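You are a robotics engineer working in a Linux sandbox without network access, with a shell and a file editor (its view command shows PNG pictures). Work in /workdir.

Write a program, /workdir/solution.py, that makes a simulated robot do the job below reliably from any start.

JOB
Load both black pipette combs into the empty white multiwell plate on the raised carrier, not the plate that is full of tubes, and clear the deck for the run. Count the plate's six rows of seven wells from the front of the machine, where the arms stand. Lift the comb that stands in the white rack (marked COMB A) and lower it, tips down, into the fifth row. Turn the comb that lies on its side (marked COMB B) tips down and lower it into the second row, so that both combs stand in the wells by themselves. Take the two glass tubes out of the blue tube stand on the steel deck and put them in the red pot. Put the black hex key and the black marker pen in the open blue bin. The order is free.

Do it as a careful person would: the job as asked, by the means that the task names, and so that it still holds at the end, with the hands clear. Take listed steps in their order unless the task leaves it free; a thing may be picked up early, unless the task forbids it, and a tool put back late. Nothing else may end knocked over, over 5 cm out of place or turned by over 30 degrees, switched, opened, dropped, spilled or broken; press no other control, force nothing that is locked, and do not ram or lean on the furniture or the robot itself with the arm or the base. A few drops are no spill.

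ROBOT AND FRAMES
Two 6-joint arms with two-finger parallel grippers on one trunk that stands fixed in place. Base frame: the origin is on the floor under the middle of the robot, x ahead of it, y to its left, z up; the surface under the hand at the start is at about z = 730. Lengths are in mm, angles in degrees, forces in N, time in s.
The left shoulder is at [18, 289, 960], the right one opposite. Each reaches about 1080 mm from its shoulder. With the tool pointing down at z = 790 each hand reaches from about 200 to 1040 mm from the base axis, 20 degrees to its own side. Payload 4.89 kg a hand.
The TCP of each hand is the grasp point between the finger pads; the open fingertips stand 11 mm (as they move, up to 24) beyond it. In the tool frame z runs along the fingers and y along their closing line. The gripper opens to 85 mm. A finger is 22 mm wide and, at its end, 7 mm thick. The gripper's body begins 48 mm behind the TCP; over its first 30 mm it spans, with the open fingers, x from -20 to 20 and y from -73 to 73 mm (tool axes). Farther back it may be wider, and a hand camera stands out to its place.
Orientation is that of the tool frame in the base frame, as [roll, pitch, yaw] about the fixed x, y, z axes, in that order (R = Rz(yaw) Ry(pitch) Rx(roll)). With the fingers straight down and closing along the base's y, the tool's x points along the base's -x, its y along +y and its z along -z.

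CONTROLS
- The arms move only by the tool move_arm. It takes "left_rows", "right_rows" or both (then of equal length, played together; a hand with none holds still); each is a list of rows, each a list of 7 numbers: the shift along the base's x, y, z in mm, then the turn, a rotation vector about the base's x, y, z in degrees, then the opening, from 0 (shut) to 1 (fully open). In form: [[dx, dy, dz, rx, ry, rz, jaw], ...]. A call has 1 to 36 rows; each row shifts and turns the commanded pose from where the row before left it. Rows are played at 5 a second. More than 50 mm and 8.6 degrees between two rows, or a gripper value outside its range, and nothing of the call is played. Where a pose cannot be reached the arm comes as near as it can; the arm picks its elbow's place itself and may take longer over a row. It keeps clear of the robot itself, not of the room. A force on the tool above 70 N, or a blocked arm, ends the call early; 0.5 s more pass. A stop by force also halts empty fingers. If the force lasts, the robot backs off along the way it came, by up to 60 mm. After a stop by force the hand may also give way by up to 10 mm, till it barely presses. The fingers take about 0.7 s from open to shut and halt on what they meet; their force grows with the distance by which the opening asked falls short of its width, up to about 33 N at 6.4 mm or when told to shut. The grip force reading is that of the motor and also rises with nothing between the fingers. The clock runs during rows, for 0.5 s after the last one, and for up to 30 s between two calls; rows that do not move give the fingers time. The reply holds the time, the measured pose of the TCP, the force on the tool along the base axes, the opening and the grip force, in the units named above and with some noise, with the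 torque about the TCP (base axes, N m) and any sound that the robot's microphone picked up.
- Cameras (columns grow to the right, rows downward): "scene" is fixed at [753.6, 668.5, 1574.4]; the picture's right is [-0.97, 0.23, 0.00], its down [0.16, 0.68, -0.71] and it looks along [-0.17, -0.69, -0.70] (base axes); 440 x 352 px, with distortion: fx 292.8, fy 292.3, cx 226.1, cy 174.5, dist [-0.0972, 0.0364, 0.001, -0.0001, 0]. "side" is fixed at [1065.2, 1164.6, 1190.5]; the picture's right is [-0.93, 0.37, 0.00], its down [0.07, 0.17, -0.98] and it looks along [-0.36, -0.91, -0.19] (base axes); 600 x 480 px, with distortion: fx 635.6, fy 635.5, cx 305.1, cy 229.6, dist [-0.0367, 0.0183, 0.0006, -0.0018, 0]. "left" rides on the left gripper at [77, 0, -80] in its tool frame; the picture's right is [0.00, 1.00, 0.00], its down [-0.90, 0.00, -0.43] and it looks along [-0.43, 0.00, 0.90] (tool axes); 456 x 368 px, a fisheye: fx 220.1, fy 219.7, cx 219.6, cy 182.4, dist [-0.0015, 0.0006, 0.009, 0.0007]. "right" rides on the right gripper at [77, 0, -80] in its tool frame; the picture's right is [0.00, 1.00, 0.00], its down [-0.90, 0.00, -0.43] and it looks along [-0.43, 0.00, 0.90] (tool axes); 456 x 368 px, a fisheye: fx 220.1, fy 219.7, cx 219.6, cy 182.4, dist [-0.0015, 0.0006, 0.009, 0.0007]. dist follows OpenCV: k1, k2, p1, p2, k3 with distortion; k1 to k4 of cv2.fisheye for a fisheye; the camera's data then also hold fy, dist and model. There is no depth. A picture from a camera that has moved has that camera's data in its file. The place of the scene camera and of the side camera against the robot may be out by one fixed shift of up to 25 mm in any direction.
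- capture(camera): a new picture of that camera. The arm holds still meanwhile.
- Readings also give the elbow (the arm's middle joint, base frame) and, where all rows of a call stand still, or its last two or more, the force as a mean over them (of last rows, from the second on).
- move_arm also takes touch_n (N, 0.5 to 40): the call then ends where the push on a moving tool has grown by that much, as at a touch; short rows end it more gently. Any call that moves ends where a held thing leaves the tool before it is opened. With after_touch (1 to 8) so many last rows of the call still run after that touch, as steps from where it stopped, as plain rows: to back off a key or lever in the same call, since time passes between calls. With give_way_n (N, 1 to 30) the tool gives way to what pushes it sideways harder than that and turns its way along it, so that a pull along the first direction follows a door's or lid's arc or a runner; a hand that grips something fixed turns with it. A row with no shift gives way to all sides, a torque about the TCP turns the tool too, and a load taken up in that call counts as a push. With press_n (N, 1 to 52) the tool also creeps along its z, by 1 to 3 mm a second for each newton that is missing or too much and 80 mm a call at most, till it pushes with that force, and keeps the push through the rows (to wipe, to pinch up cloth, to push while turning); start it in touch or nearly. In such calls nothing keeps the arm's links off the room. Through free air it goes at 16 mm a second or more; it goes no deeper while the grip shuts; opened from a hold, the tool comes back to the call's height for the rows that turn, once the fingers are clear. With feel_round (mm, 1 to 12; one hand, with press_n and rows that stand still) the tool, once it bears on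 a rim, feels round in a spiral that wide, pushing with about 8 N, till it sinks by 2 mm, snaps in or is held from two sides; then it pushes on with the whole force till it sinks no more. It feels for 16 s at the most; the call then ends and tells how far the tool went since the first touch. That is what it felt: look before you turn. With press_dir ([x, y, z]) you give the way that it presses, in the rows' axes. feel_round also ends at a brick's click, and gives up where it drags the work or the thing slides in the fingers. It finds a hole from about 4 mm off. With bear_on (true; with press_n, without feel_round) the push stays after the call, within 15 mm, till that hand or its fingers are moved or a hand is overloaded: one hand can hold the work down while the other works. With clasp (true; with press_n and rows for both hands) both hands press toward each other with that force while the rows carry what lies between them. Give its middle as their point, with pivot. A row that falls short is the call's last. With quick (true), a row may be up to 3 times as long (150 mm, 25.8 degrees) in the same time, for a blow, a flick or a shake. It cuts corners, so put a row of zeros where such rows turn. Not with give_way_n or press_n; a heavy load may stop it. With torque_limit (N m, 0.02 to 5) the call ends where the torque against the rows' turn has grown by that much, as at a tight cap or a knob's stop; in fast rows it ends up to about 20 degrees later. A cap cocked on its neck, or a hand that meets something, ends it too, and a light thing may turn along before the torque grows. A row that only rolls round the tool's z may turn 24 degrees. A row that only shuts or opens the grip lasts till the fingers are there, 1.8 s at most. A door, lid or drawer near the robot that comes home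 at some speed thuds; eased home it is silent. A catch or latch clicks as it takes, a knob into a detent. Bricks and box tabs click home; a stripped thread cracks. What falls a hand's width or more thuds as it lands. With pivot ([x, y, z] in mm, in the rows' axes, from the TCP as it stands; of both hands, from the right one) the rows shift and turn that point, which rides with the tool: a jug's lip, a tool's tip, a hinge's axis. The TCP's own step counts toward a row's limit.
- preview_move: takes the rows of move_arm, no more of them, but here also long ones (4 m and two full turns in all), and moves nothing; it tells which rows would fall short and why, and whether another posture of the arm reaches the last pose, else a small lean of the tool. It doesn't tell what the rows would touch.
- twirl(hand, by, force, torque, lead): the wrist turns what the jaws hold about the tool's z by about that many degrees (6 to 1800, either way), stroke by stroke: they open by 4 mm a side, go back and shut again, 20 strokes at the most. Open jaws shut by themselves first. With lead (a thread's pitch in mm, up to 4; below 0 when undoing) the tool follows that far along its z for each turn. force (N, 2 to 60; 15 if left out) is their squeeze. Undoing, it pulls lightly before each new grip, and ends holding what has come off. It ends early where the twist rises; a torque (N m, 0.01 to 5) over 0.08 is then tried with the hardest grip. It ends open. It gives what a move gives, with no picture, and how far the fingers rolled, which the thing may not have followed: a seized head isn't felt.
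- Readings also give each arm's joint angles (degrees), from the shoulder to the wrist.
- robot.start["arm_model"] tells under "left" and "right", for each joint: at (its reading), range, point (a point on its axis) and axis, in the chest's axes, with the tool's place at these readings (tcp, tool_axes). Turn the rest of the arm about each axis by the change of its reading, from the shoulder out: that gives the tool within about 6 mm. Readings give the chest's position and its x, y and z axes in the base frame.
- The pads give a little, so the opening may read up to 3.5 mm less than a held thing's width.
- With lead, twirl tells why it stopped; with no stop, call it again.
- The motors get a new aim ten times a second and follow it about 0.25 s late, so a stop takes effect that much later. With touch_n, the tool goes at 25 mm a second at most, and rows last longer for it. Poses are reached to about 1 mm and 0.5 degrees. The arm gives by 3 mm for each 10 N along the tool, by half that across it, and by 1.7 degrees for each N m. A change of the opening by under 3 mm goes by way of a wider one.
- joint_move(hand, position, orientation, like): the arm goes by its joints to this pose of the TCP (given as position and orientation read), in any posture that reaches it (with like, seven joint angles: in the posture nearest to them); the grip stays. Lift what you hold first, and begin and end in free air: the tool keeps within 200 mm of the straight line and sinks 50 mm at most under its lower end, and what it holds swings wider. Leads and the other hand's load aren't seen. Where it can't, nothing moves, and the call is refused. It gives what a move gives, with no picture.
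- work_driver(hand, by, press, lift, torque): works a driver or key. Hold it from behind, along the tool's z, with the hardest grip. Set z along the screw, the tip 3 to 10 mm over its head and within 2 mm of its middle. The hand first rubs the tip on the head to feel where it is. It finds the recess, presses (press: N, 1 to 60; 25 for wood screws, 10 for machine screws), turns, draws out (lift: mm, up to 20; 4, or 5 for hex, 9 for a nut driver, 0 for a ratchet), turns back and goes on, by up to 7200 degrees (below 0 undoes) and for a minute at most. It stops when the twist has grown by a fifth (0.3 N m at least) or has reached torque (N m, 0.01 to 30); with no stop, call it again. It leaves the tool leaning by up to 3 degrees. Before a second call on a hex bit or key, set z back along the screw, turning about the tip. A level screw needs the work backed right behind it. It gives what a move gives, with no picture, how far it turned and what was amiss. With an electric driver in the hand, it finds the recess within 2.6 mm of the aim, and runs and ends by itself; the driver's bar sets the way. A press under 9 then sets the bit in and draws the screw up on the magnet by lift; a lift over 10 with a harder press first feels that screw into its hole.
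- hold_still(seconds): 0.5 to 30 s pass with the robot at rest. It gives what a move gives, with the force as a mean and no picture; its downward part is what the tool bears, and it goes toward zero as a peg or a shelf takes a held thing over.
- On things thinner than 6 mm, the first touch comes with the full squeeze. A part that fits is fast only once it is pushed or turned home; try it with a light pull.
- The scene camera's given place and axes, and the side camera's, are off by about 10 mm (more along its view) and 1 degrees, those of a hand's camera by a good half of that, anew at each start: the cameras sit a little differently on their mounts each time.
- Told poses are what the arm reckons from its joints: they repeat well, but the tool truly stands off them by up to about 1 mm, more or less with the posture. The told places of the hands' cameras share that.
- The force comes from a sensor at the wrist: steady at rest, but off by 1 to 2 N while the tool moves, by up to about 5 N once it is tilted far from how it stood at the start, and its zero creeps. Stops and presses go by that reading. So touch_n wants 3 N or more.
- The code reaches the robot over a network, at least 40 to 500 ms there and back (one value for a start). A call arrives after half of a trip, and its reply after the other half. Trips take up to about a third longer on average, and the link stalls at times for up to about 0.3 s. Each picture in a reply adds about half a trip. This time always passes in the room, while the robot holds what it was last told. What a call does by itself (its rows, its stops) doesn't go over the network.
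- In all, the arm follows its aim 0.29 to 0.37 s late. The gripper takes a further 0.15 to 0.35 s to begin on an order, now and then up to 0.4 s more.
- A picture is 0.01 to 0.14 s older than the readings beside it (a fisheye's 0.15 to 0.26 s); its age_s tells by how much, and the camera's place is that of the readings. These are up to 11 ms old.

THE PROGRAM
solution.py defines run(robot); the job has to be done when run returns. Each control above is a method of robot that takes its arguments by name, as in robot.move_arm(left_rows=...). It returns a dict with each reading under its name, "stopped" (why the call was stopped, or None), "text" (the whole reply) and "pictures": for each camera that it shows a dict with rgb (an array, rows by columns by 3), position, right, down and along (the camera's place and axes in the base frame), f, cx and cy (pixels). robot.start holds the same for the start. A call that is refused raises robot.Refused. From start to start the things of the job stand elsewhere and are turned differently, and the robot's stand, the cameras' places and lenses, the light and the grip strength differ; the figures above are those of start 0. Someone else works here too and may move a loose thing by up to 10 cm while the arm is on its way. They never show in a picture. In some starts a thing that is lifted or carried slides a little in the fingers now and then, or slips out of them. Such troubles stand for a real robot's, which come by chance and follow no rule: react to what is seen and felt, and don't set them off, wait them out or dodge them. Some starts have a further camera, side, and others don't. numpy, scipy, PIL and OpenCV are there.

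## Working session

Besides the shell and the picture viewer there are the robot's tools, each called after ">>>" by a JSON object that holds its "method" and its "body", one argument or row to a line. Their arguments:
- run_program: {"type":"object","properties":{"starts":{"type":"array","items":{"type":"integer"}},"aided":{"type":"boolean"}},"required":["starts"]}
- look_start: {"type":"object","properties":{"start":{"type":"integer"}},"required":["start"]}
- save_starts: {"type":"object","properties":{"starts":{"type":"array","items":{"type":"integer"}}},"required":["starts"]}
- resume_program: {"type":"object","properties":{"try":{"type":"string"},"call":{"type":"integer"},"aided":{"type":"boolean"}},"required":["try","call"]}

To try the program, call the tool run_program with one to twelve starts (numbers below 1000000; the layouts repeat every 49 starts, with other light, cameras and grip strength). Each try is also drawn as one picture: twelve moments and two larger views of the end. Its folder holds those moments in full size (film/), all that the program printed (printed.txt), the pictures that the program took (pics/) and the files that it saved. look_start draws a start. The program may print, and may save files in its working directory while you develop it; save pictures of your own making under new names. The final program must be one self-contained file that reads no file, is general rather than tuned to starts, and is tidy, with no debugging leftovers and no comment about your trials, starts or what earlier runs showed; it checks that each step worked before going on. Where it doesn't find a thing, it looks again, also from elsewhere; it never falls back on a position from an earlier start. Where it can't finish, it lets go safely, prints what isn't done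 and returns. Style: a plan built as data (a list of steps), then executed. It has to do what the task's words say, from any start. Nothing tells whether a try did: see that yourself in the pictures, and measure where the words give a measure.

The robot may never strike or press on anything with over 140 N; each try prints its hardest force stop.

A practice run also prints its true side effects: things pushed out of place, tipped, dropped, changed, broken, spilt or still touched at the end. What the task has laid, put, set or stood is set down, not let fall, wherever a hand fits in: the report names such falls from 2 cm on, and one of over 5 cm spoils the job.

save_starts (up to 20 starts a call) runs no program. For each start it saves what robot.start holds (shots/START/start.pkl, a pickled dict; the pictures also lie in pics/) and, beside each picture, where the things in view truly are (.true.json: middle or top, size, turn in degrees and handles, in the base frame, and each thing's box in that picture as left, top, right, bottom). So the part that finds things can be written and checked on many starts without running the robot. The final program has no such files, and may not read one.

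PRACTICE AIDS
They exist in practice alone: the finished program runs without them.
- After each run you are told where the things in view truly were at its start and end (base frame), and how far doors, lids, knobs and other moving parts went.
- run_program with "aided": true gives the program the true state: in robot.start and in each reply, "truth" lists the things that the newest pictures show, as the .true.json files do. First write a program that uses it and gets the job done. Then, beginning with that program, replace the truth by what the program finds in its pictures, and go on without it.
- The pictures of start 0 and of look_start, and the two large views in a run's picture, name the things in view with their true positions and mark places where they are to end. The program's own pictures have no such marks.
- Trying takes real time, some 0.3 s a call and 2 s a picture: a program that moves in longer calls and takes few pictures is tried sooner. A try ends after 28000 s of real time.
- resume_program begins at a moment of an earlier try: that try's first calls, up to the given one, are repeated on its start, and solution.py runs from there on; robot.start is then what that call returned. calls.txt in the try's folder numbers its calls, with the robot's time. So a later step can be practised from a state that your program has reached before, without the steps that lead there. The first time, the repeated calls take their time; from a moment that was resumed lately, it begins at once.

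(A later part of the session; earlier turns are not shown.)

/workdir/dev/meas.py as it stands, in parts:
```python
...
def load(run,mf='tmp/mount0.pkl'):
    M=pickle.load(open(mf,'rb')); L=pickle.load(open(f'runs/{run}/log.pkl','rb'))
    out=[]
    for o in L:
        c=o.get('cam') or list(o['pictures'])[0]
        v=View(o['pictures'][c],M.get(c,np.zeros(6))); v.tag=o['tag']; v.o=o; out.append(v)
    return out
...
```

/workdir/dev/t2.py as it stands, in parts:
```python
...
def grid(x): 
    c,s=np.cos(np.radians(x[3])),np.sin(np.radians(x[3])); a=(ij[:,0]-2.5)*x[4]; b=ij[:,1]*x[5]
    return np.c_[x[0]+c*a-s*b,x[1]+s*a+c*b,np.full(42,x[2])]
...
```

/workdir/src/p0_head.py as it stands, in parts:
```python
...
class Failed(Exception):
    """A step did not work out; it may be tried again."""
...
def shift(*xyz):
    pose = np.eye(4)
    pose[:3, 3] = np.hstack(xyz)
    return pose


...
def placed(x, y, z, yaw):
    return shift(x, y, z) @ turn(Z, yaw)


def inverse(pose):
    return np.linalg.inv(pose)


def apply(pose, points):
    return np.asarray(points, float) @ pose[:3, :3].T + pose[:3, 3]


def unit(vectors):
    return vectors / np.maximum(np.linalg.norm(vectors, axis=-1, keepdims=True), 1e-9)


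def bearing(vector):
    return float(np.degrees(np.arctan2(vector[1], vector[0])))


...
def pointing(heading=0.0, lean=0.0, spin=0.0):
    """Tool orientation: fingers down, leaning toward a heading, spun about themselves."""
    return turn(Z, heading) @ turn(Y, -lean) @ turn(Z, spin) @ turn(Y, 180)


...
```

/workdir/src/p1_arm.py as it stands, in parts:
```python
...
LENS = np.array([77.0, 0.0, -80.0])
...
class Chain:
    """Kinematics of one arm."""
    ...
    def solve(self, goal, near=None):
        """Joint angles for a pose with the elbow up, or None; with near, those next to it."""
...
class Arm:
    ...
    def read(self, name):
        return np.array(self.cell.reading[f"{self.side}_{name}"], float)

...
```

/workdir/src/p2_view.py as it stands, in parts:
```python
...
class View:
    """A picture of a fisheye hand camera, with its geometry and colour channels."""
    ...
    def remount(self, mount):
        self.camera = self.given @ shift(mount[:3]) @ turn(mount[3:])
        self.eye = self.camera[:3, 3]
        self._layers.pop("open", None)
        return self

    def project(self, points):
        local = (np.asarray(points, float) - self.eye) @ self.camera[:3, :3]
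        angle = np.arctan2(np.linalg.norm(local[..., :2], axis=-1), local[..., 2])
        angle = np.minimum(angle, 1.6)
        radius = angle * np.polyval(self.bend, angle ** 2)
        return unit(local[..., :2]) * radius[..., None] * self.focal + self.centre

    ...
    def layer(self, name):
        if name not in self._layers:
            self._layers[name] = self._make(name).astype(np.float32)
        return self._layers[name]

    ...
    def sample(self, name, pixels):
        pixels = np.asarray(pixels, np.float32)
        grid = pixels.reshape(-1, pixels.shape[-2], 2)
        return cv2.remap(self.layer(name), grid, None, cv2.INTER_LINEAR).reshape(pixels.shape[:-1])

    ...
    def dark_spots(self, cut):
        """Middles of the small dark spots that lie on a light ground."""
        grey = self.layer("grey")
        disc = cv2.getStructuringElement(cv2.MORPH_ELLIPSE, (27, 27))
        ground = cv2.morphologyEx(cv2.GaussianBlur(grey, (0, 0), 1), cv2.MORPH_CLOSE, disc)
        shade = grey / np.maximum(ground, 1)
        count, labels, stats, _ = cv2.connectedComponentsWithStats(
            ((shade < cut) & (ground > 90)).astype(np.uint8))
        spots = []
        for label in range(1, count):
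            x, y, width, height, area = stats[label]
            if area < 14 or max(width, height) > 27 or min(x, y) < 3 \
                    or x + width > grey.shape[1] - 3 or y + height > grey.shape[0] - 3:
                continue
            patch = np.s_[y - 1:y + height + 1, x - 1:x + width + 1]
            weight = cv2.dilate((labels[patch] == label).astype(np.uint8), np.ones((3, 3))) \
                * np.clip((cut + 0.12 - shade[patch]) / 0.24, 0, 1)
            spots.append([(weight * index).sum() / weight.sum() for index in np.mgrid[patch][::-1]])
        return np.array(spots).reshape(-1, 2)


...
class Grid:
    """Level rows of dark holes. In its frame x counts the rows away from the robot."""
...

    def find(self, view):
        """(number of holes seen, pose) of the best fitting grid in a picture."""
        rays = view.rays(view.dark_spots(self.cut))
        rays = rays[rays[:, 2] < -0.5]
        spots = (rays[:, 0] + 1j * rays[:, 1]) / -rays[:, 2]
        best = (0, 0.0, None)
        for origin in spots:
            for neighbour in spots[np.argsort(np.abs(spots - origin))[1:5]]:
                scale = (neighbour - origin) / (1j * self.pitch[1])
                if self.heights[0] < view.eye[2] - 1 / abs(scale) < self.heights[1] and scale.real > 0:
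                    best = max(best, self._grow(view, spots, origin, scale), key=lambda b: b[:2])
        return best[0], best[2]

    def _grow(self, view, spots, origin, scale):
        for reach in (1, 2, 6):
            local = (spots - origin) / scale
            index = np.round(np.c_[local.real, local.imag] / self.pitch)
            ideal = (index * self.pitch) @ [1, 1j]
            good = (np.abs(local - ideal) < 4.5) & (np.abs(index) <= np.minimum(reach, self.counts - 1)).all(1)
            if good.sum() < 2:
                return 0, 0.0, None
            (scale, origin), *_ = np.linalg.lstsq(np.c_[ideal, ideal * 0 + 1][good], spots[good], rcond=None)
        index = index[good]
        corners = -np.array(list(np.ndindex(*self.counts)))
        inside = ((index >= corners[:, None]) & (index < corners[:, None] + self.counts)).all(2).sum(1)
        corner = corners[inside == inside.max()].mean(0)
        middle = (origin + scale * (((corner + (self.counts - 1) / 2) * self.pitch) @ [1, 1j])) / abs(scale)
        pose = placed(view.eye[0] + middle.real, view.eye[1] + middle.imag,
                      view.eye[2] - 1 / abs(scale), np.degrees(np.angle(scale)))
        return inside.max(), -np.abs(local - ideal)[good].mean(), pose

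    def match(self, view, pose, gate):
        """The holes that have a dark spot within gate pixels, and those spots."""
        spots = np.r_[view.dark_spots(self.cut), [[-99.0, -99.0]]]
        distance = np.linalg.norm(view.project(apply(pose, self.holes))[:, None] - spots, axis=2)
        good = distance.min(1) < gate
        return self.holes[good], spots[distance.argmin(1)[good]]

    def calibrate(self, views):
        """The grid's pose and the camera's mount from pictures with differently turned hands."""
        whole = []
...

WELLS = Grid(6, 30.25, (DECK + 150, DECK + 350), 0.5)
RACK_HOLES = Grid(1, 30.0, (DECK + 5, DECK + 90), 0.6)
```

View /workdir/tmp/m.png

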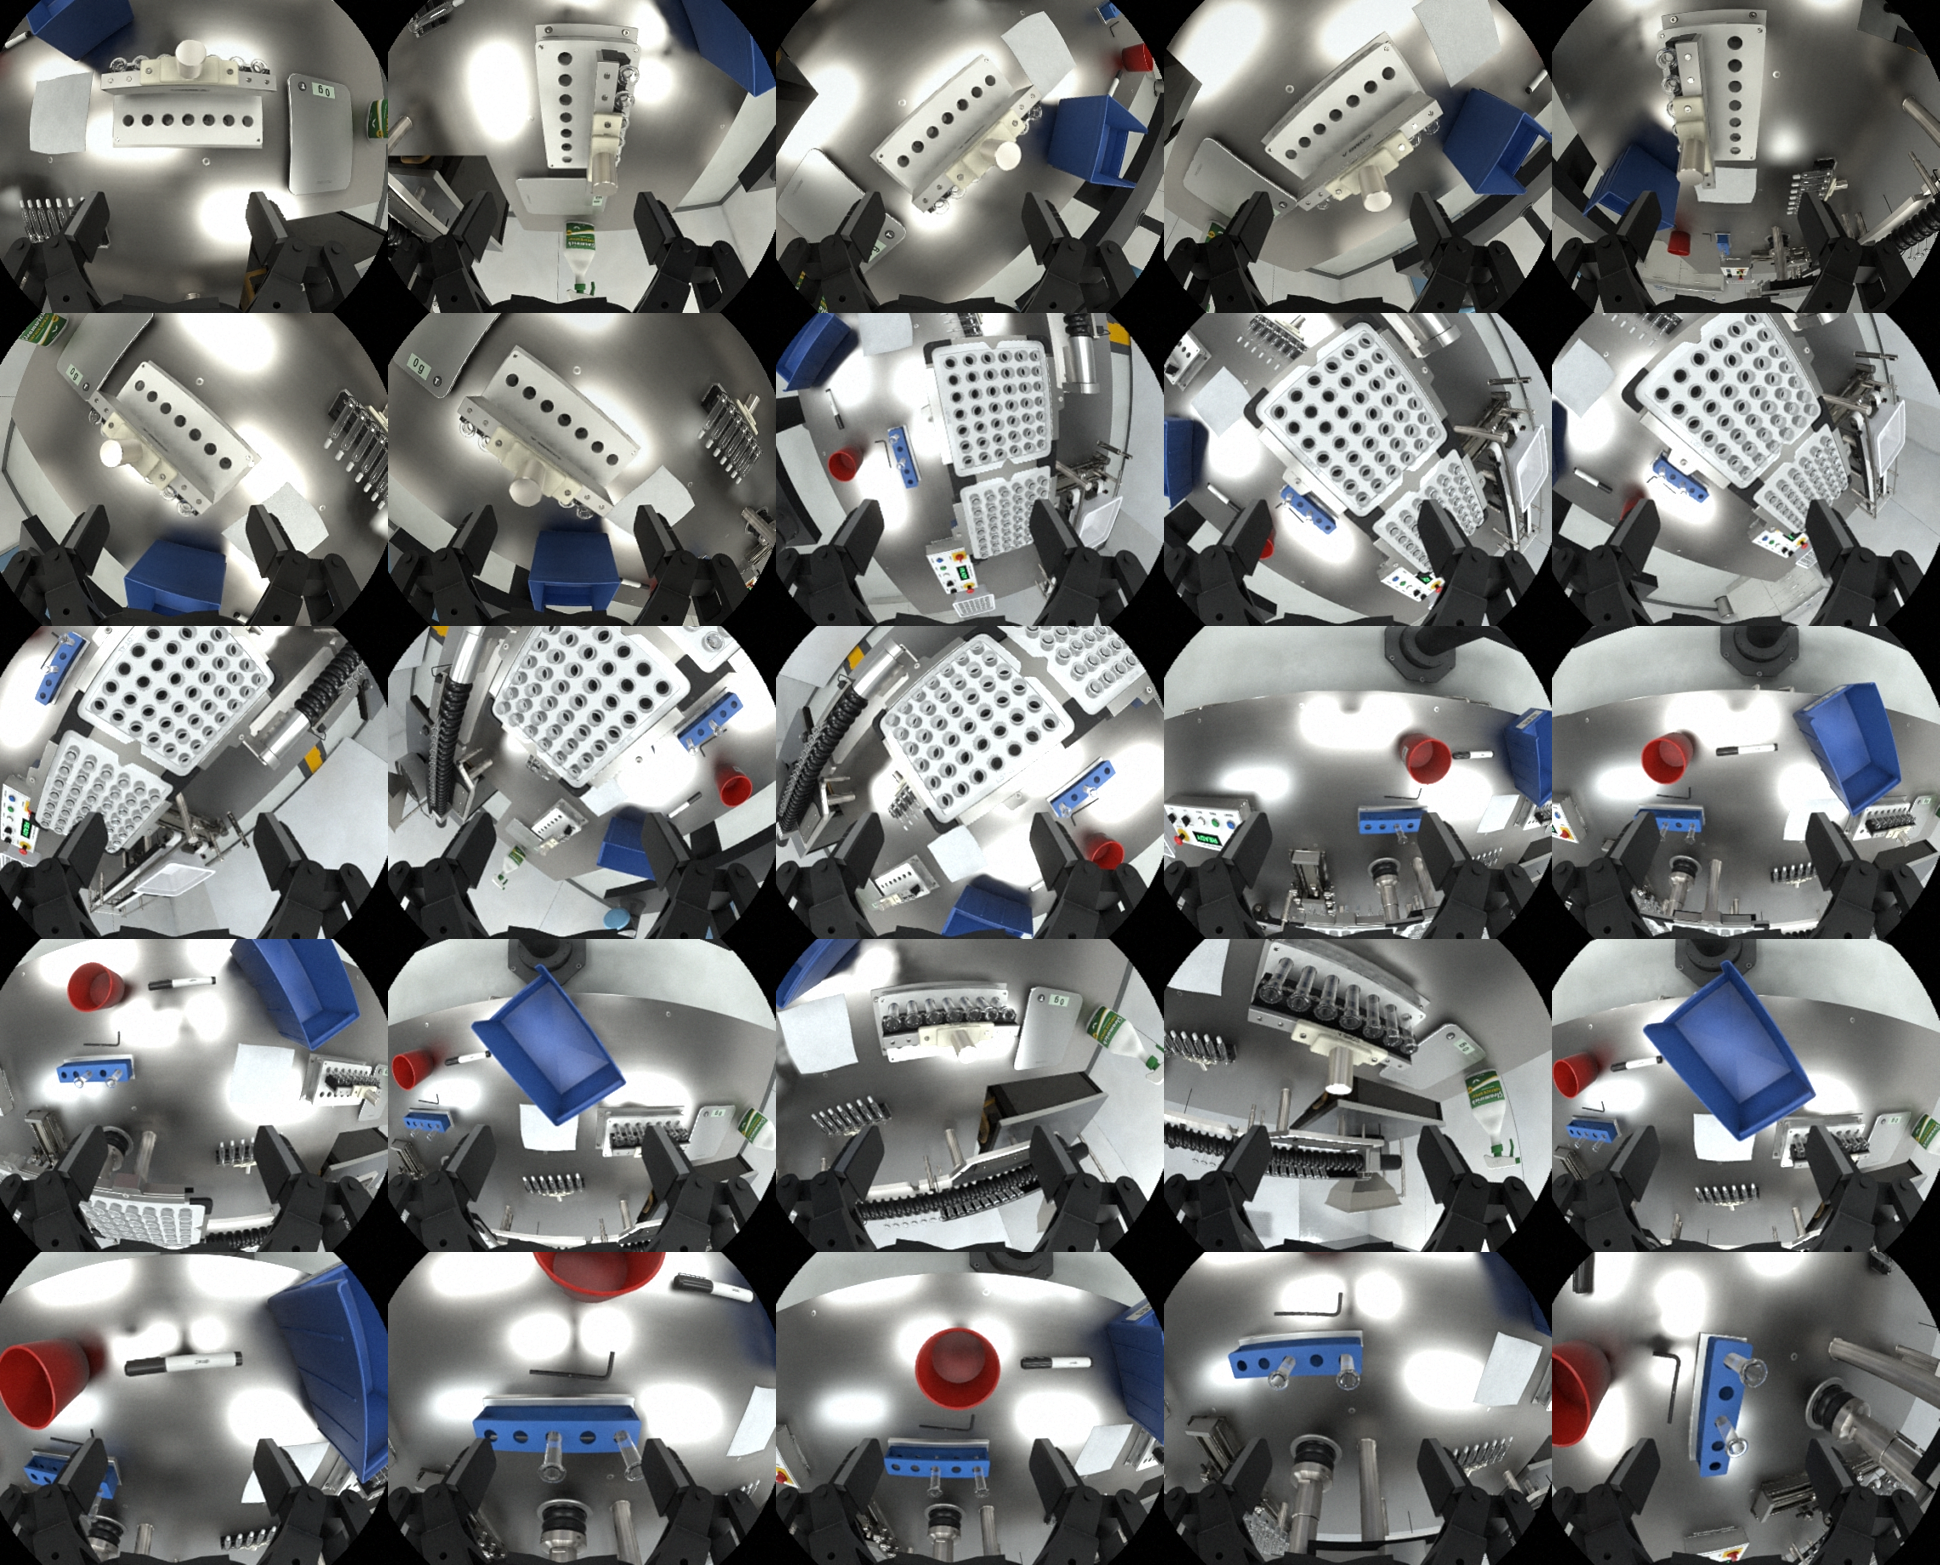

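View /workdir/start0/pics/000_scene.png

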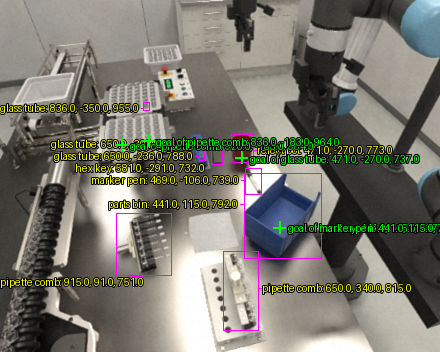

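```bash
cd /workdir; cat > dev/lib.py <<'EOF'
import pickle, glob, sys, os, time
import numpy as np, cv2
np.set_printoptions(suppress=True, precision=2, linewidth=170)
for _f in sorted(glob.glob('/workdir/src/p[0-9]_*.py')):
    exec(compile(open(_f).read(), _f, 'exec'))
def toolpose(state, side):
    p=shift(state[f'{side}_position']); p[:3,:3]=Rotation.from_euler('xyz',state[f'{side}_orientation'],degrees=True).as_matrix(); return p
def loadlog(run):
    d=pickle.load(open(f'/workdir/runs/{run}/log.pkl','rb'))
    if isinstance(d,dict): return d['log'],d.get('start')
    return d,None
def mkview(e,mount=None):
    s=e['state']; c=e['cam']
    return View(e['pic'],np.zeros(6) if mount is None else np.array(mount,float),toolpose(s,c),s[f'{c}_finger_gap'])
def montage(ims,out,cols=3):
    h=max(i.shape[0] for i in ims);w=max(i.shape[1] for i in ims)
    M=np.zeros(((len(ims)+cols-1)//cols*h,cols*w,3),np.uint8)
    for k,i in enumerate(ims):
        r,c=divmod(k,cols)
        if i.ndim==2: i=np.dstack([i]*3)
        M[r*h:r*h+i.shape[0],c*w:c*w+i.shape[1]]=i
    cv2.imwrite(out,M[:,:,::-1])
def big(view,sc=2):
    return cv2.resize(view.rgb.astype(np.uint8),None,fx=sc,fy=sc,interpolation=cv2.INTER_CUBIC)
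def dots(im,px,sc=2,col=(255,0,0),r=1):
    for p in np.reshape(px,(-1,2)):
        if np.isfinite(p).all() and np.abs(p).max()<2000: cv2.circle(im,(int(((p[0]+.5)*sc-.5)*8),int(((p[1]+.5)*sc-.5)*8)),int(r*8),col,-1,cv2.LINE_AA,3)
    return im
EOF
cat > dev/a1.py <<'EOF'
from lib import *
log,start=loadlog('008_start0')
import json
print(json.dumps(start['truth'],default=str)[:3500])
for r in ['004_start0','005_start0','006_start0','007_start2']:
    log,_=loadlog(r); print(r,[(e.get('cam'),e.get('tag')) for e in log if isinstance(e,dict)], type(log[0]), log[0].keys() if isinstance(log[0],dict) else '')
EOF
python3 dev/a1.py; cat dev/meas.py
```

```text
[{"name": "pipette comb", "centre": [650.0, 340.0, 815.0], "size": [202.0, 43.0, 161.0], "yaw": -90.0, "tilt": 5, "foot_top_z": [733.0, 897.0], "handles": [[662.0, 340.0, 874.0]]}, {"name": "left plate fifth row", "top": [926.0, -183.0, 964.0], "size": [188.0, 17.0], "yaw": -90.0}, {"name": "pipette comb", "centre": [915.0, 91.0, 751.0], "size": [202.0, 43.0, 161.0], "yaw": -82.0, "tilt": 90, "foot_top_z": [730.0, 773.0], "handles": [[974.0, 99.0, 745.0]]}, {"name": "left plate second row", "top": [836.0, -183.0, 964.0], "size": [188.0, 17.0], "yaw": -90.0}, {"name": "glass tube", "centre": [650.0, -236.0, 788.0], "size": [23.0, 23.0, 92.0], "yaw": -90.0, "tilt": 3, "foot_top_z": [741.0, 835.0]}, {"name": "reject pot", "centre": [471.0, -270.0, 773.0], "size": [94.0, 92.0, 85.0], "yaw": 15.0, "tilt": 0, "foot_top_z": [730.0, 815.0]}, {"name": "glass tube", "centre": [650.0, -308.0, 788.0], "size": [23.0, 23.0, 92.0], "yaw": -90.0, "tilt": 3, "foot_top_z": [741.0, 835.0]}, {"name": "hex key", "centre": [581.0, -291.0, 732.0], "size": [95.0, 36.0, 5.0], "yaw": 84.0, "tilt": 0, "foot_top_z": [730.0, 735.0], "handles": [[595.0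, -302.0, 732.0]]}, {"name": "parts bin", "centre": [441.0, 115.0, 792.0], "size": [150.0, 235.0, 125.0], "yaw": -54.0, "tilt": 0, "foot_top_z": [730.0, 855.0], "handles": [[348.0, 48.0, 795.0]]}, {"name": "marker pen", "centre": [469.0, -106.0, 739.0], "size": [135.0, 20.0, 18.0], "yaw": -84.0, "tilt": 0, "foot_top_z": [730.0, 748.0]}, {"name": "glass tube", "centre": [805.0, -350.0, 955.0], "size": [23.0, 23.0, 92.0], "yaw": -90.0, "tilt": 0, "foot_top_z": [909.0, 1002.0]}, {"name": "glass tube", "centre": [805.0, -378.0, 955.0], "size": [23.0, 23.0, 92.0], "yaw": -90.0, "tilt": 0, "foot_top_z": [909.0, 1002.0]}, {"name": "glass tube", "centre": [805.0, -407.0, 955.0], "size": [23.0, 23.0, 92.0], "yaw": -90.0, "tilt": 0, "foot_top_z": [909.0, 1002.0]}, {"name": "glass tube", "centre": [805.0, -435.0, 955.0], "size": [23.0, 23.0, 92.0], "yaw": -90.0, "tilt": 0, "foot_top_z": [909.0, 1002.0]}, {"name": "glass tube", "centre": [836.0, -350.0, 955.0], "size": [23.0, 23.0, 92.0], "yaw": -90.0, "tilt": 0, "foot_top_z": [909.0, 1002.0]}, {"name": "glass tube", "centre": [836.0, -378.0, 955.0], "size": [23.0, 23.0, 92.0], "yaw": -90.0, "tilt": 0, "foot_top_z": [909.0, 1002.0]}]
004_start0 [(None, 'plate'), (None, 'plate'), (None, 'plate'), (None, 'plate'), (None, 'plate'), (None, 'plate'), (None, 'stand'), (None, 'stand'), (None, 'A'), (None, 'A'), (None, 'A'), (None, 'A'), (None, 'B'), (None, 'B'), (None, 'B')] <class 'dict'> dict_keys(['stopped', 'text', 'taken', 'truth', 'pictures', 'tag'])
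005_start0 [('right', 'plate'), ('right', 'plate'), ('right', 'plate'), ('right', 'plate'), ('right', 'plate'), ('right', 'plate'), ('left', 'A'), ('left', 'A'), ('left', 'A'), ('left', 'A'), ('left', 'A'), ('left', 'A'), ('left', 'B'), ('left', 'B'), ('left', 'B'), ('left', 'B')] <class 'dict'> dict_keys(['stopped', 'text', 'taken', 'truth', 'pictures', 'tag', 'cam', 'state'])
006_start0 [('right', 'preA'), ('right', 'preA'), ('right', 'preA'), ('right', 'inA'), ('right', 'inA'), ('right', 'inA'), ('right', 'inA'), ('side', ''), ('right', 'inA'), ('right', 'inA'), ('side', ''), ('right', 'doneA'), ('side', ''), ('left', 'preB'), ('left', 'inB'), ('left', 'inB'), ('side', '')] <class 'dict'> dict_keys(['stopped', 'text', 'taken', 'truth', 'pictures', 'tag', 'cam', 'state'])
007_start2 [('left', 'preB'), ('side', ''), ('side', '')] <class 'dict'> dict_keys(['stopped', 'text', 'taken', 'truth', 'pictures', 'tag', 'cam', 'state'])
import sys;sys.path.insert(0,'dev')
from vis import *; import pickle
np.set_printoptions(precision=2,suppress=True,linewidth=150)
def load(run,mf='tmp/mount0.pkl'):
    M=pickle.load(open(mf,'rb')); L=pickle.load(open(f'runs/{run}/log.pkl','rb'))
    out=[]
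    for o in L:
        c=o.get('cam') or list(o['pictures'])[0]
        v=View(o['pictures'][c],M.get(c,np.zeros(6))); v.tag=o['tag']; v.o=o; out.append(v)
    return out
def ortho(v,O,ea,eb,ar,br,sc=5,step=10):
    O,ea,eb=map(np.array,(O,ea,eb))
    im=v.plane(O+ea*ar[0]+eb*br[0],ea/sc,eb/sc,int((ar[1]-ar[0])*sc),int((br[1]-br[0])*sc))[...,::-1].copy()
    ov=im.copy()
    for a in range(int(np.ceil(ar[0]/step))*step,int(ar[1]),step):
        x=int(round((a-ar[0])*sc)); cv2.line(ov,(x,0),(x,9999),(0,0,255),1); cv2.putText(im,str(a),(x-8,10),0,.35,(0,255,255),1); cv2.putText(ov,str(a),(x-8,10),0,.35,(0,255,255),1)
    for b in range(int(np.ceil(br[0]/step))*step,int(br[1]),step):
        y=int(round((b-br[0])*sc)); cv2.line(ov,(0,y),(9999,y),(0,0,255),1); cv2.putText(im,str(b),(0,y+4),0,.35,(0,255,255),1); cv2.putText(ov,str(b),(0,y+4),0,.35,(0,255,255),1)
    return cv2.addWeighted(im,.75,ov,.25,0)
def tile(ims,cols,f='tmp/a.png'):
    h=max(i.shape[0] for i in ims);w=max(i.shape[1] for i in ims)
    M=np.zeros(((len(ims)+cols-1)//cols*h,cols*w,3),np.uint8)
    for k,i in enumerate(ims):
        r,c=divmod(k,cols);M[r*h:r*h+i.shape[0],c*w:c*w+i.shape[1]]=i
    cv2.imwrite(f,M)
```

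```bash
cd /workdir; python3 - <<'EOF'
import re
s=open('src/p2_view.py').read()
old=s[s.index("    def find(self, view):"):s.index("WELLS = Grid(")]
new='''    def find(self, view):
        """The pose of the grid if a picture shows it from end to end, else None."""
        rays = view.rays(view.dark_spots(self.cut))
        rays = rays[rays[:, 2] < -0.5]
        spots = (rays[:, 0] + 1j * rays[:, 1]) / -rays[:, 2]
        best = (0.55 * len(self.holes), 0.0, None)
        for origin in spots:
            for neighbour in spots[np.argsort(np.abs(spots - origin))[1:5]]:
                scale = (neighbour - origin) / (1j * self.pitch[1])
                if self.heights[0] < view.eye[2] - 1 / abs(scale) < self.heights[1] and scale.real > 0:
                    best = max(best, self._grow(view, spots, origin, scale), key=lambda b: b[:2])
        return best[2]

    def _grow(self, view, spots, origin, scale):
        """Spread a lattice from one spot: how many spots it takes in, how well, and its pose."""
        for reach in (1, 2, 6):
            local = (spots - origin) / scale
            index = np.round(np.c_[local.real, local.imag] / self.pitch)
            ideal = (index * self.pitch) @ [1, 1j]
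            good = (np.abs(local - ideal) < 4.5) & (np.abs(index) <= np.minimum(reach, self.counts - 1)).all(1)
            if good.sum() < 2:
                return 0, 0.0, None
            (scale, origin), *_ = np.linalg.lstsq(np.c_[ideal, ideal * 0 + 1][good], spots[good], rcond=None)
        index = index[good]
        corners = -np.array(list(np.ndindex(*self.counts)))
        inside = ((index >= corners[:, None]) & (index < corners[:, None] + self.counts)).all(2).sum(1)
        middle = ((corners[inside.argmax()] + (self.counts - 1) / 2) * self.pitch) @ [1, 1j]
        middle = (origin + scale * middle) / abs(scale)
        pose = placed(view.eye[0] + middle.real, view.eye[1] + middle.imag,
                      view.eye[2] - 1 / abs(scale), np.degrees(np.angle(scale)))
        certain = (inside > inside.max() - min(self.counts) / 3).sum() == 1
        return inside.max(), -np.abs(local - ideal)[good].mean(), pose if certain else None

    def match(self, view, pose, gate):
        """The holes that have a dark spot within gate pixels, and those spots."""
        spots = np.r_[view.dark_spots(self.cut), [[-99.0, -99.0]]]
        distance = np.linalg.norm(view.project(apply(pose, self.holes))[:, None] - spots, axis=2)
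        good = distance.min(1) < gate
        return self.holes[good], spots[distance.argmin(1)[good]]

    def calibrate(self, views):
        """The grid's pose and the camera's mount from pictures with differently turned hands."""
        found = [(view, self.find(view.remount(np.zeros(6)))) for view in views]
        found = [(view, pose) for view, pose in found if pose is not None]
        if len(found) < 3:
            raise Failed("too few clear pictures of the holes")
        guess = np.median([np.r_[pose[:3, 3], bearing(pose[:3, 0])] for _, pose in found], axis=0)
        seen = [(view, *self.match(view, pose, 4.0)) for view, pose in found
                if np.linalg.norm(pose[:3, 3] - guess[:3]) < 45]
        unknown = np.r_[guess, np.zeros(6)]

        def errors(values):
            misses = [view.remount(values[4:]).project(apply(placed(*values[:4]), holes)) - spots
                      for view, holes, spots in seen]
            return np.r_[np.concatenate(misses).ravel(), 0.3 * values[4:] / [6, 6, 15, 0.6, 0.6, 0.6]]

        for gate in (4.0, 2.0, 1.2, None):
            fit = least_squares(errors, unknown, loss="soft_l1", f_scale=0.4)
            unknown = fit.x
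            if gate:
                seen = [(view, *self.match(view.remount(unknown[4:]), placed(*unknown[:4]), gate))
                        for view in views]
        if sum(len(holes) > 0.45 * len(self.holes) for _, holes, _ in seen) < 4 or fit.fun.std() > 0.5:
            raise Failed("the pictures of the holes do not agree")
        return placed(*unknown[:4]), unknown[4:]


'''
s=s.replace(old,new)
s=s.replace('''        """Middles of the small dark spots that lie on a light ground."""
        grey = self.layer("grey")
''','''        """Middles of the small dark spots that lie on a light ground."""
        if cut not in self._layers:
            self._layers[cut] = self._spots(cut)
        return self._layers[cut]

    def _spots(self, cut):
        grey = self.layer("grey")
''')
open('src/p2_view.py','w').write(s)
EOF
cat > dev/a2.py <<'EOF'
from lib import *
for run in ['008_start0','008_start14']:
    log,start=loadlog(run)
    V=[mkview(e) for e in log[:-1] if e['tag'].startswith('plate')]
    for v in V:
        p=WELLS.find(v); print(None if p is None else p[:3,3], end=' ')
    t=time.time(); p,m=WELLS.calibrate(V); print('\n',p[:3,3],bearing(p[:3,0]),m,[len(WELLS.match(v,p,1.2)[0]) for v in V],time.time()-t)
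    print([t for t in start['truth'] if 'row' in t['name']])
    ims=[dots(dots(big(v),v.project(apply(p,WELLS.holes))),v.dark_spots(.5),col=(0,255,0),r=.8) for v in V]
    montage(ims,f'tmp/m_{run}.png',3)
EOF
python3 dev/a2.py
```

```text
None [ 881.11 -169.08 1004.8 ] None [ 864.77 -175.72  999.55] None None Traceback (most recent call last):
  File "/workdir/dev/a2.py", line 7, in <module>
    t=time.time(); p,m=WELLS.calibrate(V); print('\n',p[:3,3],bearing(p[:3,0]),m,[len(WELLS.match(v,p,1.2)[0]) for v in V],time.time()-t)
                       ~~~~~~~~~~~~~~~^^^
  File "/workdir/src/p2_view.py", line 160, in calibrate
    raise Failed("too few clear pictures of the holes")
lib.Failed: too few clear pictures of the holes
```

```bash
cd /workdir; cat > dev/a2.py <<'EOF'
from lib import *
ims=[]
for run in ['008_start0','008_start14']:
    log,start=loadlog(run)
    V=[mkview(e) for e in log[:-1] if e['tag'].startswith('plate')]
    for v in V[:3]:
        ims.append(dots(big(v),v.dark_spots(.5),col=(0,255,0),r=1.5)[:600,150:800])
montage(ims,f'tmp/m.png',3)
EOF
python3 dev/a2.py
```

```text
(no output)
```

View /workdir/tmp/m.png

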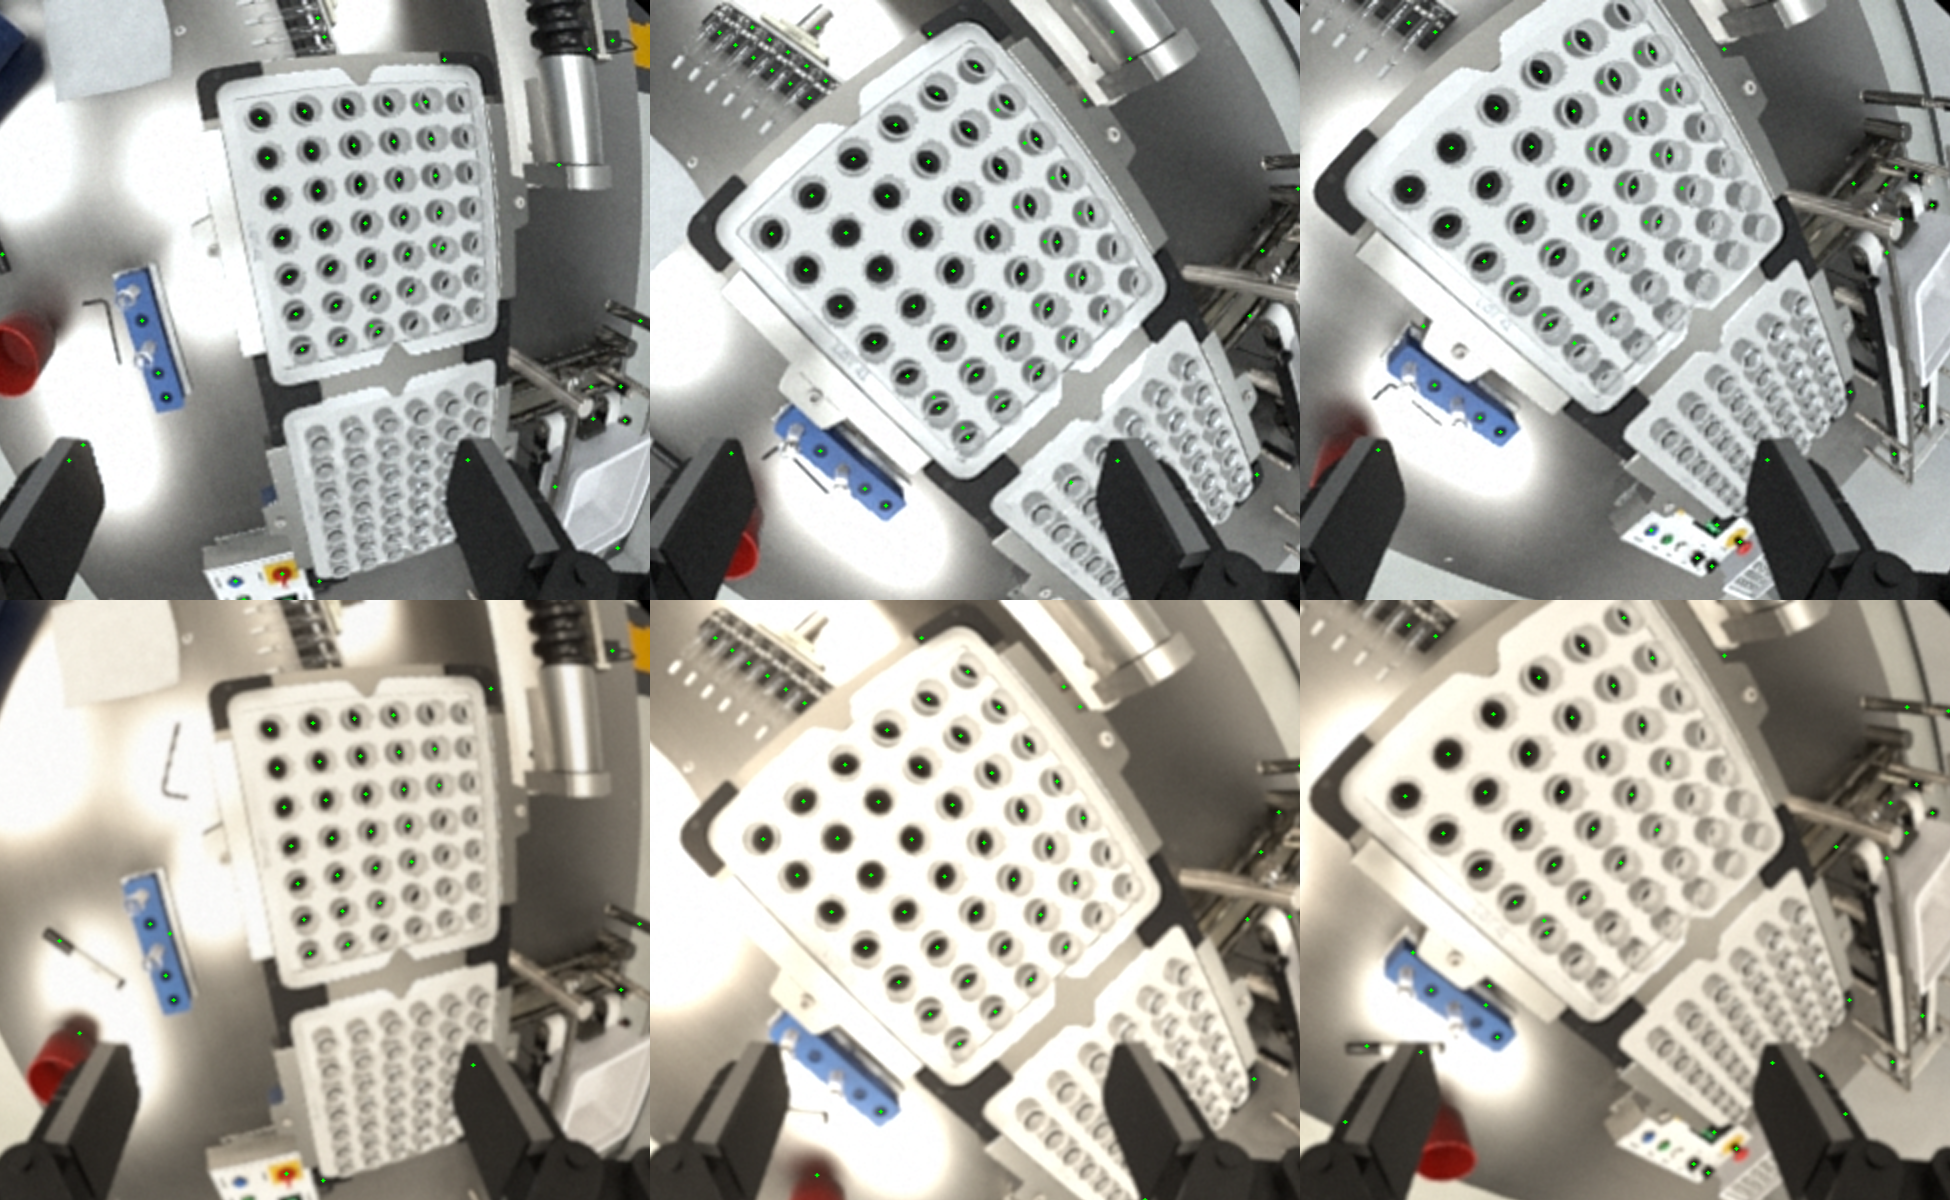

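```bash
cd /workdir; cat > dev/a3.py <<'EOF'
from lib import *
st=pickle.load(open('shots/0/start.pkl','rb'))
class C: pass
cell=C(); cell.reading=st
def fake(side,pose):
    pic=dict(st['pictures'][side]); T0=toolpose(st,side)
    G=shift(pic['position']); G[:3,:3]=np.array([pic['right'],pic['down'],pic['along']]).T
    G=pose@inverse(T0)@G
    pic.update(position=G[:3,3],right=G[:3,0],down=G[:3,1],along=G[:3,2])
    return View(pic,np.zeros(6),pose,85)
def info(v,grid,P,maxang):
    pts=apply(P,grid.holes); px=v.project(pts)
    ok=(v.sample('open',px[None])[0]>.9)&(unit(v.eye-pts)[:,2]>np.cos(np.radians(maxang)))
    def f(u): 
        v.remount(u[4:10]+u[10:]); return v.project(apply(P@placed(*u[:4]),grid.holes[ok])).ravel()
    f0=f(np.zeros(16)); J=np.array([(f(e*1e-3)-f0)/1e-3 for e in np.eye(16)]).T
    if ok.sum()==0: return 0,None
    Cn=J[:,10:]@np.diag([.3**2]*3+[.04**2]*3)@J[:,10:].T+.2**2*np.eye(len(f0))
    return ok.sum(),J[:,:10].T@np.linalg.solve(Cn,J[:,:10])
def choose(cands,n):
    H0=np.diag([1e-6]*4+list(1/np.array([6,6,15,.6,.6,.6])**2))
    W=np.array([1,1,.3,3,1,1,1,8,8,4])
    cost=lambda H:np.diag(np.linalg.inv(H))@W
    sel=list(np.random.choice(len(cands),n))
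    for it in range(4):
        for k in range(n):
            H=H0+sum(cands[j][1] for i,j in enumerate(sel) if i!=k)
            sel[k]=int(np.argmin([cost(H+c[1]) for c in cands]))
    H=H0+sum(cands[j][1] for j in sel)
    print([cands[j][0] for j in sel],np.sqrt(np.diag(np.linalg.inv(H))))
ch=Chain(st,'right'); cands=[]
P=placed(880,-183,991,0)
for h in range(-90,120,30):
  for l in (10,20,30,40):
    for s in range(-180,180,20):
      for H in (230,):
        pose=shift(P[:3,3]+[-10,0,H])@pointing(h,l,s)@shift(-LENS)
        n,I=info(fake('right',pose),WELLS,P,30)
        if n<39: continue
        if all(ch.solve(shift(dx,dy,0)@pose) is not None for dx,dy in[(15,60),(15,-60),(-100,-60),(-100,60)]): cands.append(((h,l,s,H,int(n)),I))
print(len(cands)); print([c[0][:3] for c in cands]); choose(cands,6);choose(cands,6)
ch=Chain(st,'left'); cands=[]
P=placed(702,340,774,0)
for h in range(-180,180,45):
  for l in (10,25,40):
    for s in range(-180,180,30):
      for off,side in[(0,0),(14,0),(35,0),(10,-25),(10,25)]:
        sight=unit(np.array([-np.tan(np.radians(off)),np.tan(np.radians(side)),1]))
        pose=shift(P[:3,3])@pointing(h,l,s)@shift(-LENS-260*sight)
        v=fake('left',pose); d=v.eye-P[:3,3]
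        if d[0]<-10 or pose[2,3]<950: continue
        n,I=info(v,RACK_HOLES,P,42)
        if n<7: continue
        if all(ch.solve(shift(dx,dy,0)@pose) is not None for dx,dy in[(15,-60),(-100,60)]): cands.append(((h,l,s,off,side),I))
print(len(cands)); choose(cands,6);choose(cands,6); choose(cands,7)
EOF
time python3 dev/a3.py
```

```text
78
[(-60, 10, -140), (-60, 20, -140), (-60, 30, -160), (-30, 10, -180), (-30, 10, -160), (-30, 10, -120), (-30, 10, -100), (-30, 10, -80), (-30, 20, -180), (-30, 20, -160), (-30, 20, -120), (-30, 20, -100), (-30, 20, 160), (-30, 30, -160), (-30, 30, -120), (-30, 30, -100), (-30, 30, 140), (-30, 30, 160), (0, 10, -140), (0, 10, -120), (0, 10, -100), (0, 10, 140), (0, 10, 160), (0, 20, -140), (0, 20, -120), (0, 20, -100), (0, 20, 120), (0, 20, 140), (0, 20, 160), (0, 30, -140), (0, 30, -120), (0, 30, -100), (0, 30, 100), (0, 30, 120), (0, 30, 140), (0, 30, 160), (30, 10, -180), (30, 10, -160), (30, 10, -140), (30, 10, 120), (30, 10, 140), (30, 20, -180), (30, 20, -160), (30, 20, -140), (30, 20, -120), (30, 20, -100), (30, 20, 100), (30, 20, 120), (30, 20, 140), (30, 30, -180), (30, 30, -160), (30, 30, -140), (30, 30, -120), (30, 30, -100), (30, 30, 100), (30, 30, 120), (30, 30, 140), (30, 40, 120), (60, 10, -180), (60, 10, 100), (60, 10, 160), (60, 20, -180), (60, 20, -160), (60, 20, -140), (60, 20, 100), (60, 20, 160), (60, 30, -180), (60, 30, -160), (60, 30, -140), (60, 30, 100), (60, 30, 160), (90, 10, 120), (90, 10, 140), (90, 20, 120), (90, 20, 140), (90, 20, 160), (90, 30, 120), (90, 30, 140)]
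[(-60, 30, -160, 230, 39), (30, 30, -100, 230, 42), (90, 30, 120, 230, 42), (90, 30, 120, 230, 42), (0, 30, 100, 230, 41), (-30, 30, -100, 230, 40)] [0.19 0.17 0.33 0.07 0.21 0.24 0.33 0.04 0.05 0.07]
[(90, 30, 120, 230, 42), (90, 30, 120, 230, 42), (0, 30, 100, 230, 41), (-60, 30, -160, 230, 39), (30, 30, -100, 230, 42), (-30, 30, -100, 230, 40)] [0.19 0.17 0.33 0.07 0.21 0.24 0.33 0.04 0.05 0.07]
77
[(-180, 40, 60, 10, 25), (135, 40, 90, 10, 25), (-180, 40, -60, 10, -25), (0, 25, 90, 10, 25), (-90, 40, -90, 10, -25), (0, 25, -90, 10, -25)] [0.17 0.17 0.29 0.08 0.47 0.4  0.27 0.09 0.1  0.07]
[(0, 25, 90, 10, 25), (0, 25, -90, 10, -25), (-90, 40, -90, 10, -25), (135, 40, 90, 10, 25), (-180, 40, 60, 10, 25), (-180, 40, -60, 10, -25)] [0.17 0.17 0.29 0.08 0.47 0.4  0.27 0.09 0.1  0.07]
[(-180, 40, 60, 10, 25), (-90, 40, -90, 10, -25), (-180, 40, -60, 10, -25), (90, 40, 60, 10, 25), (135, 40, 90, 10, 25), (0, 25, -90, 10, -25), (0, 25, 90, 10, 25)] [0.16 0.16 0.27 0.08 0.46 0.35 0.24 0.07 0.09 0.07]
real	0m3.158s
user	0m3.281s
sys	0m0.043s
```

```bash
cd /workdir; cat > dev/a4.py <<'EOF'
from lib import *
print(pickle.load(open('tmp/mount0.pkl','rb')))
log,_=loadlog('006_start0')
ims=[]
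for i in [0,2,3,8,13,14]:
    e=log[i]; ims.append(cv2.resize(np.asarray(e['pictures'][e['cam']]['rgb']),None,fx=1.45,fy=1.45,interpolation=cv2.INTER_CUBIC))
montage(ims,'tmp/m.png',3)
EOF
python3 dev/a4.py
```

```text
{'right': array([ 3.59,  5.83, 16.66, -0.09,  0.36,  0.06]), 'left': array([5.98, 3.26, 8.49, 0.28, 0.6 , 0.26])}
```

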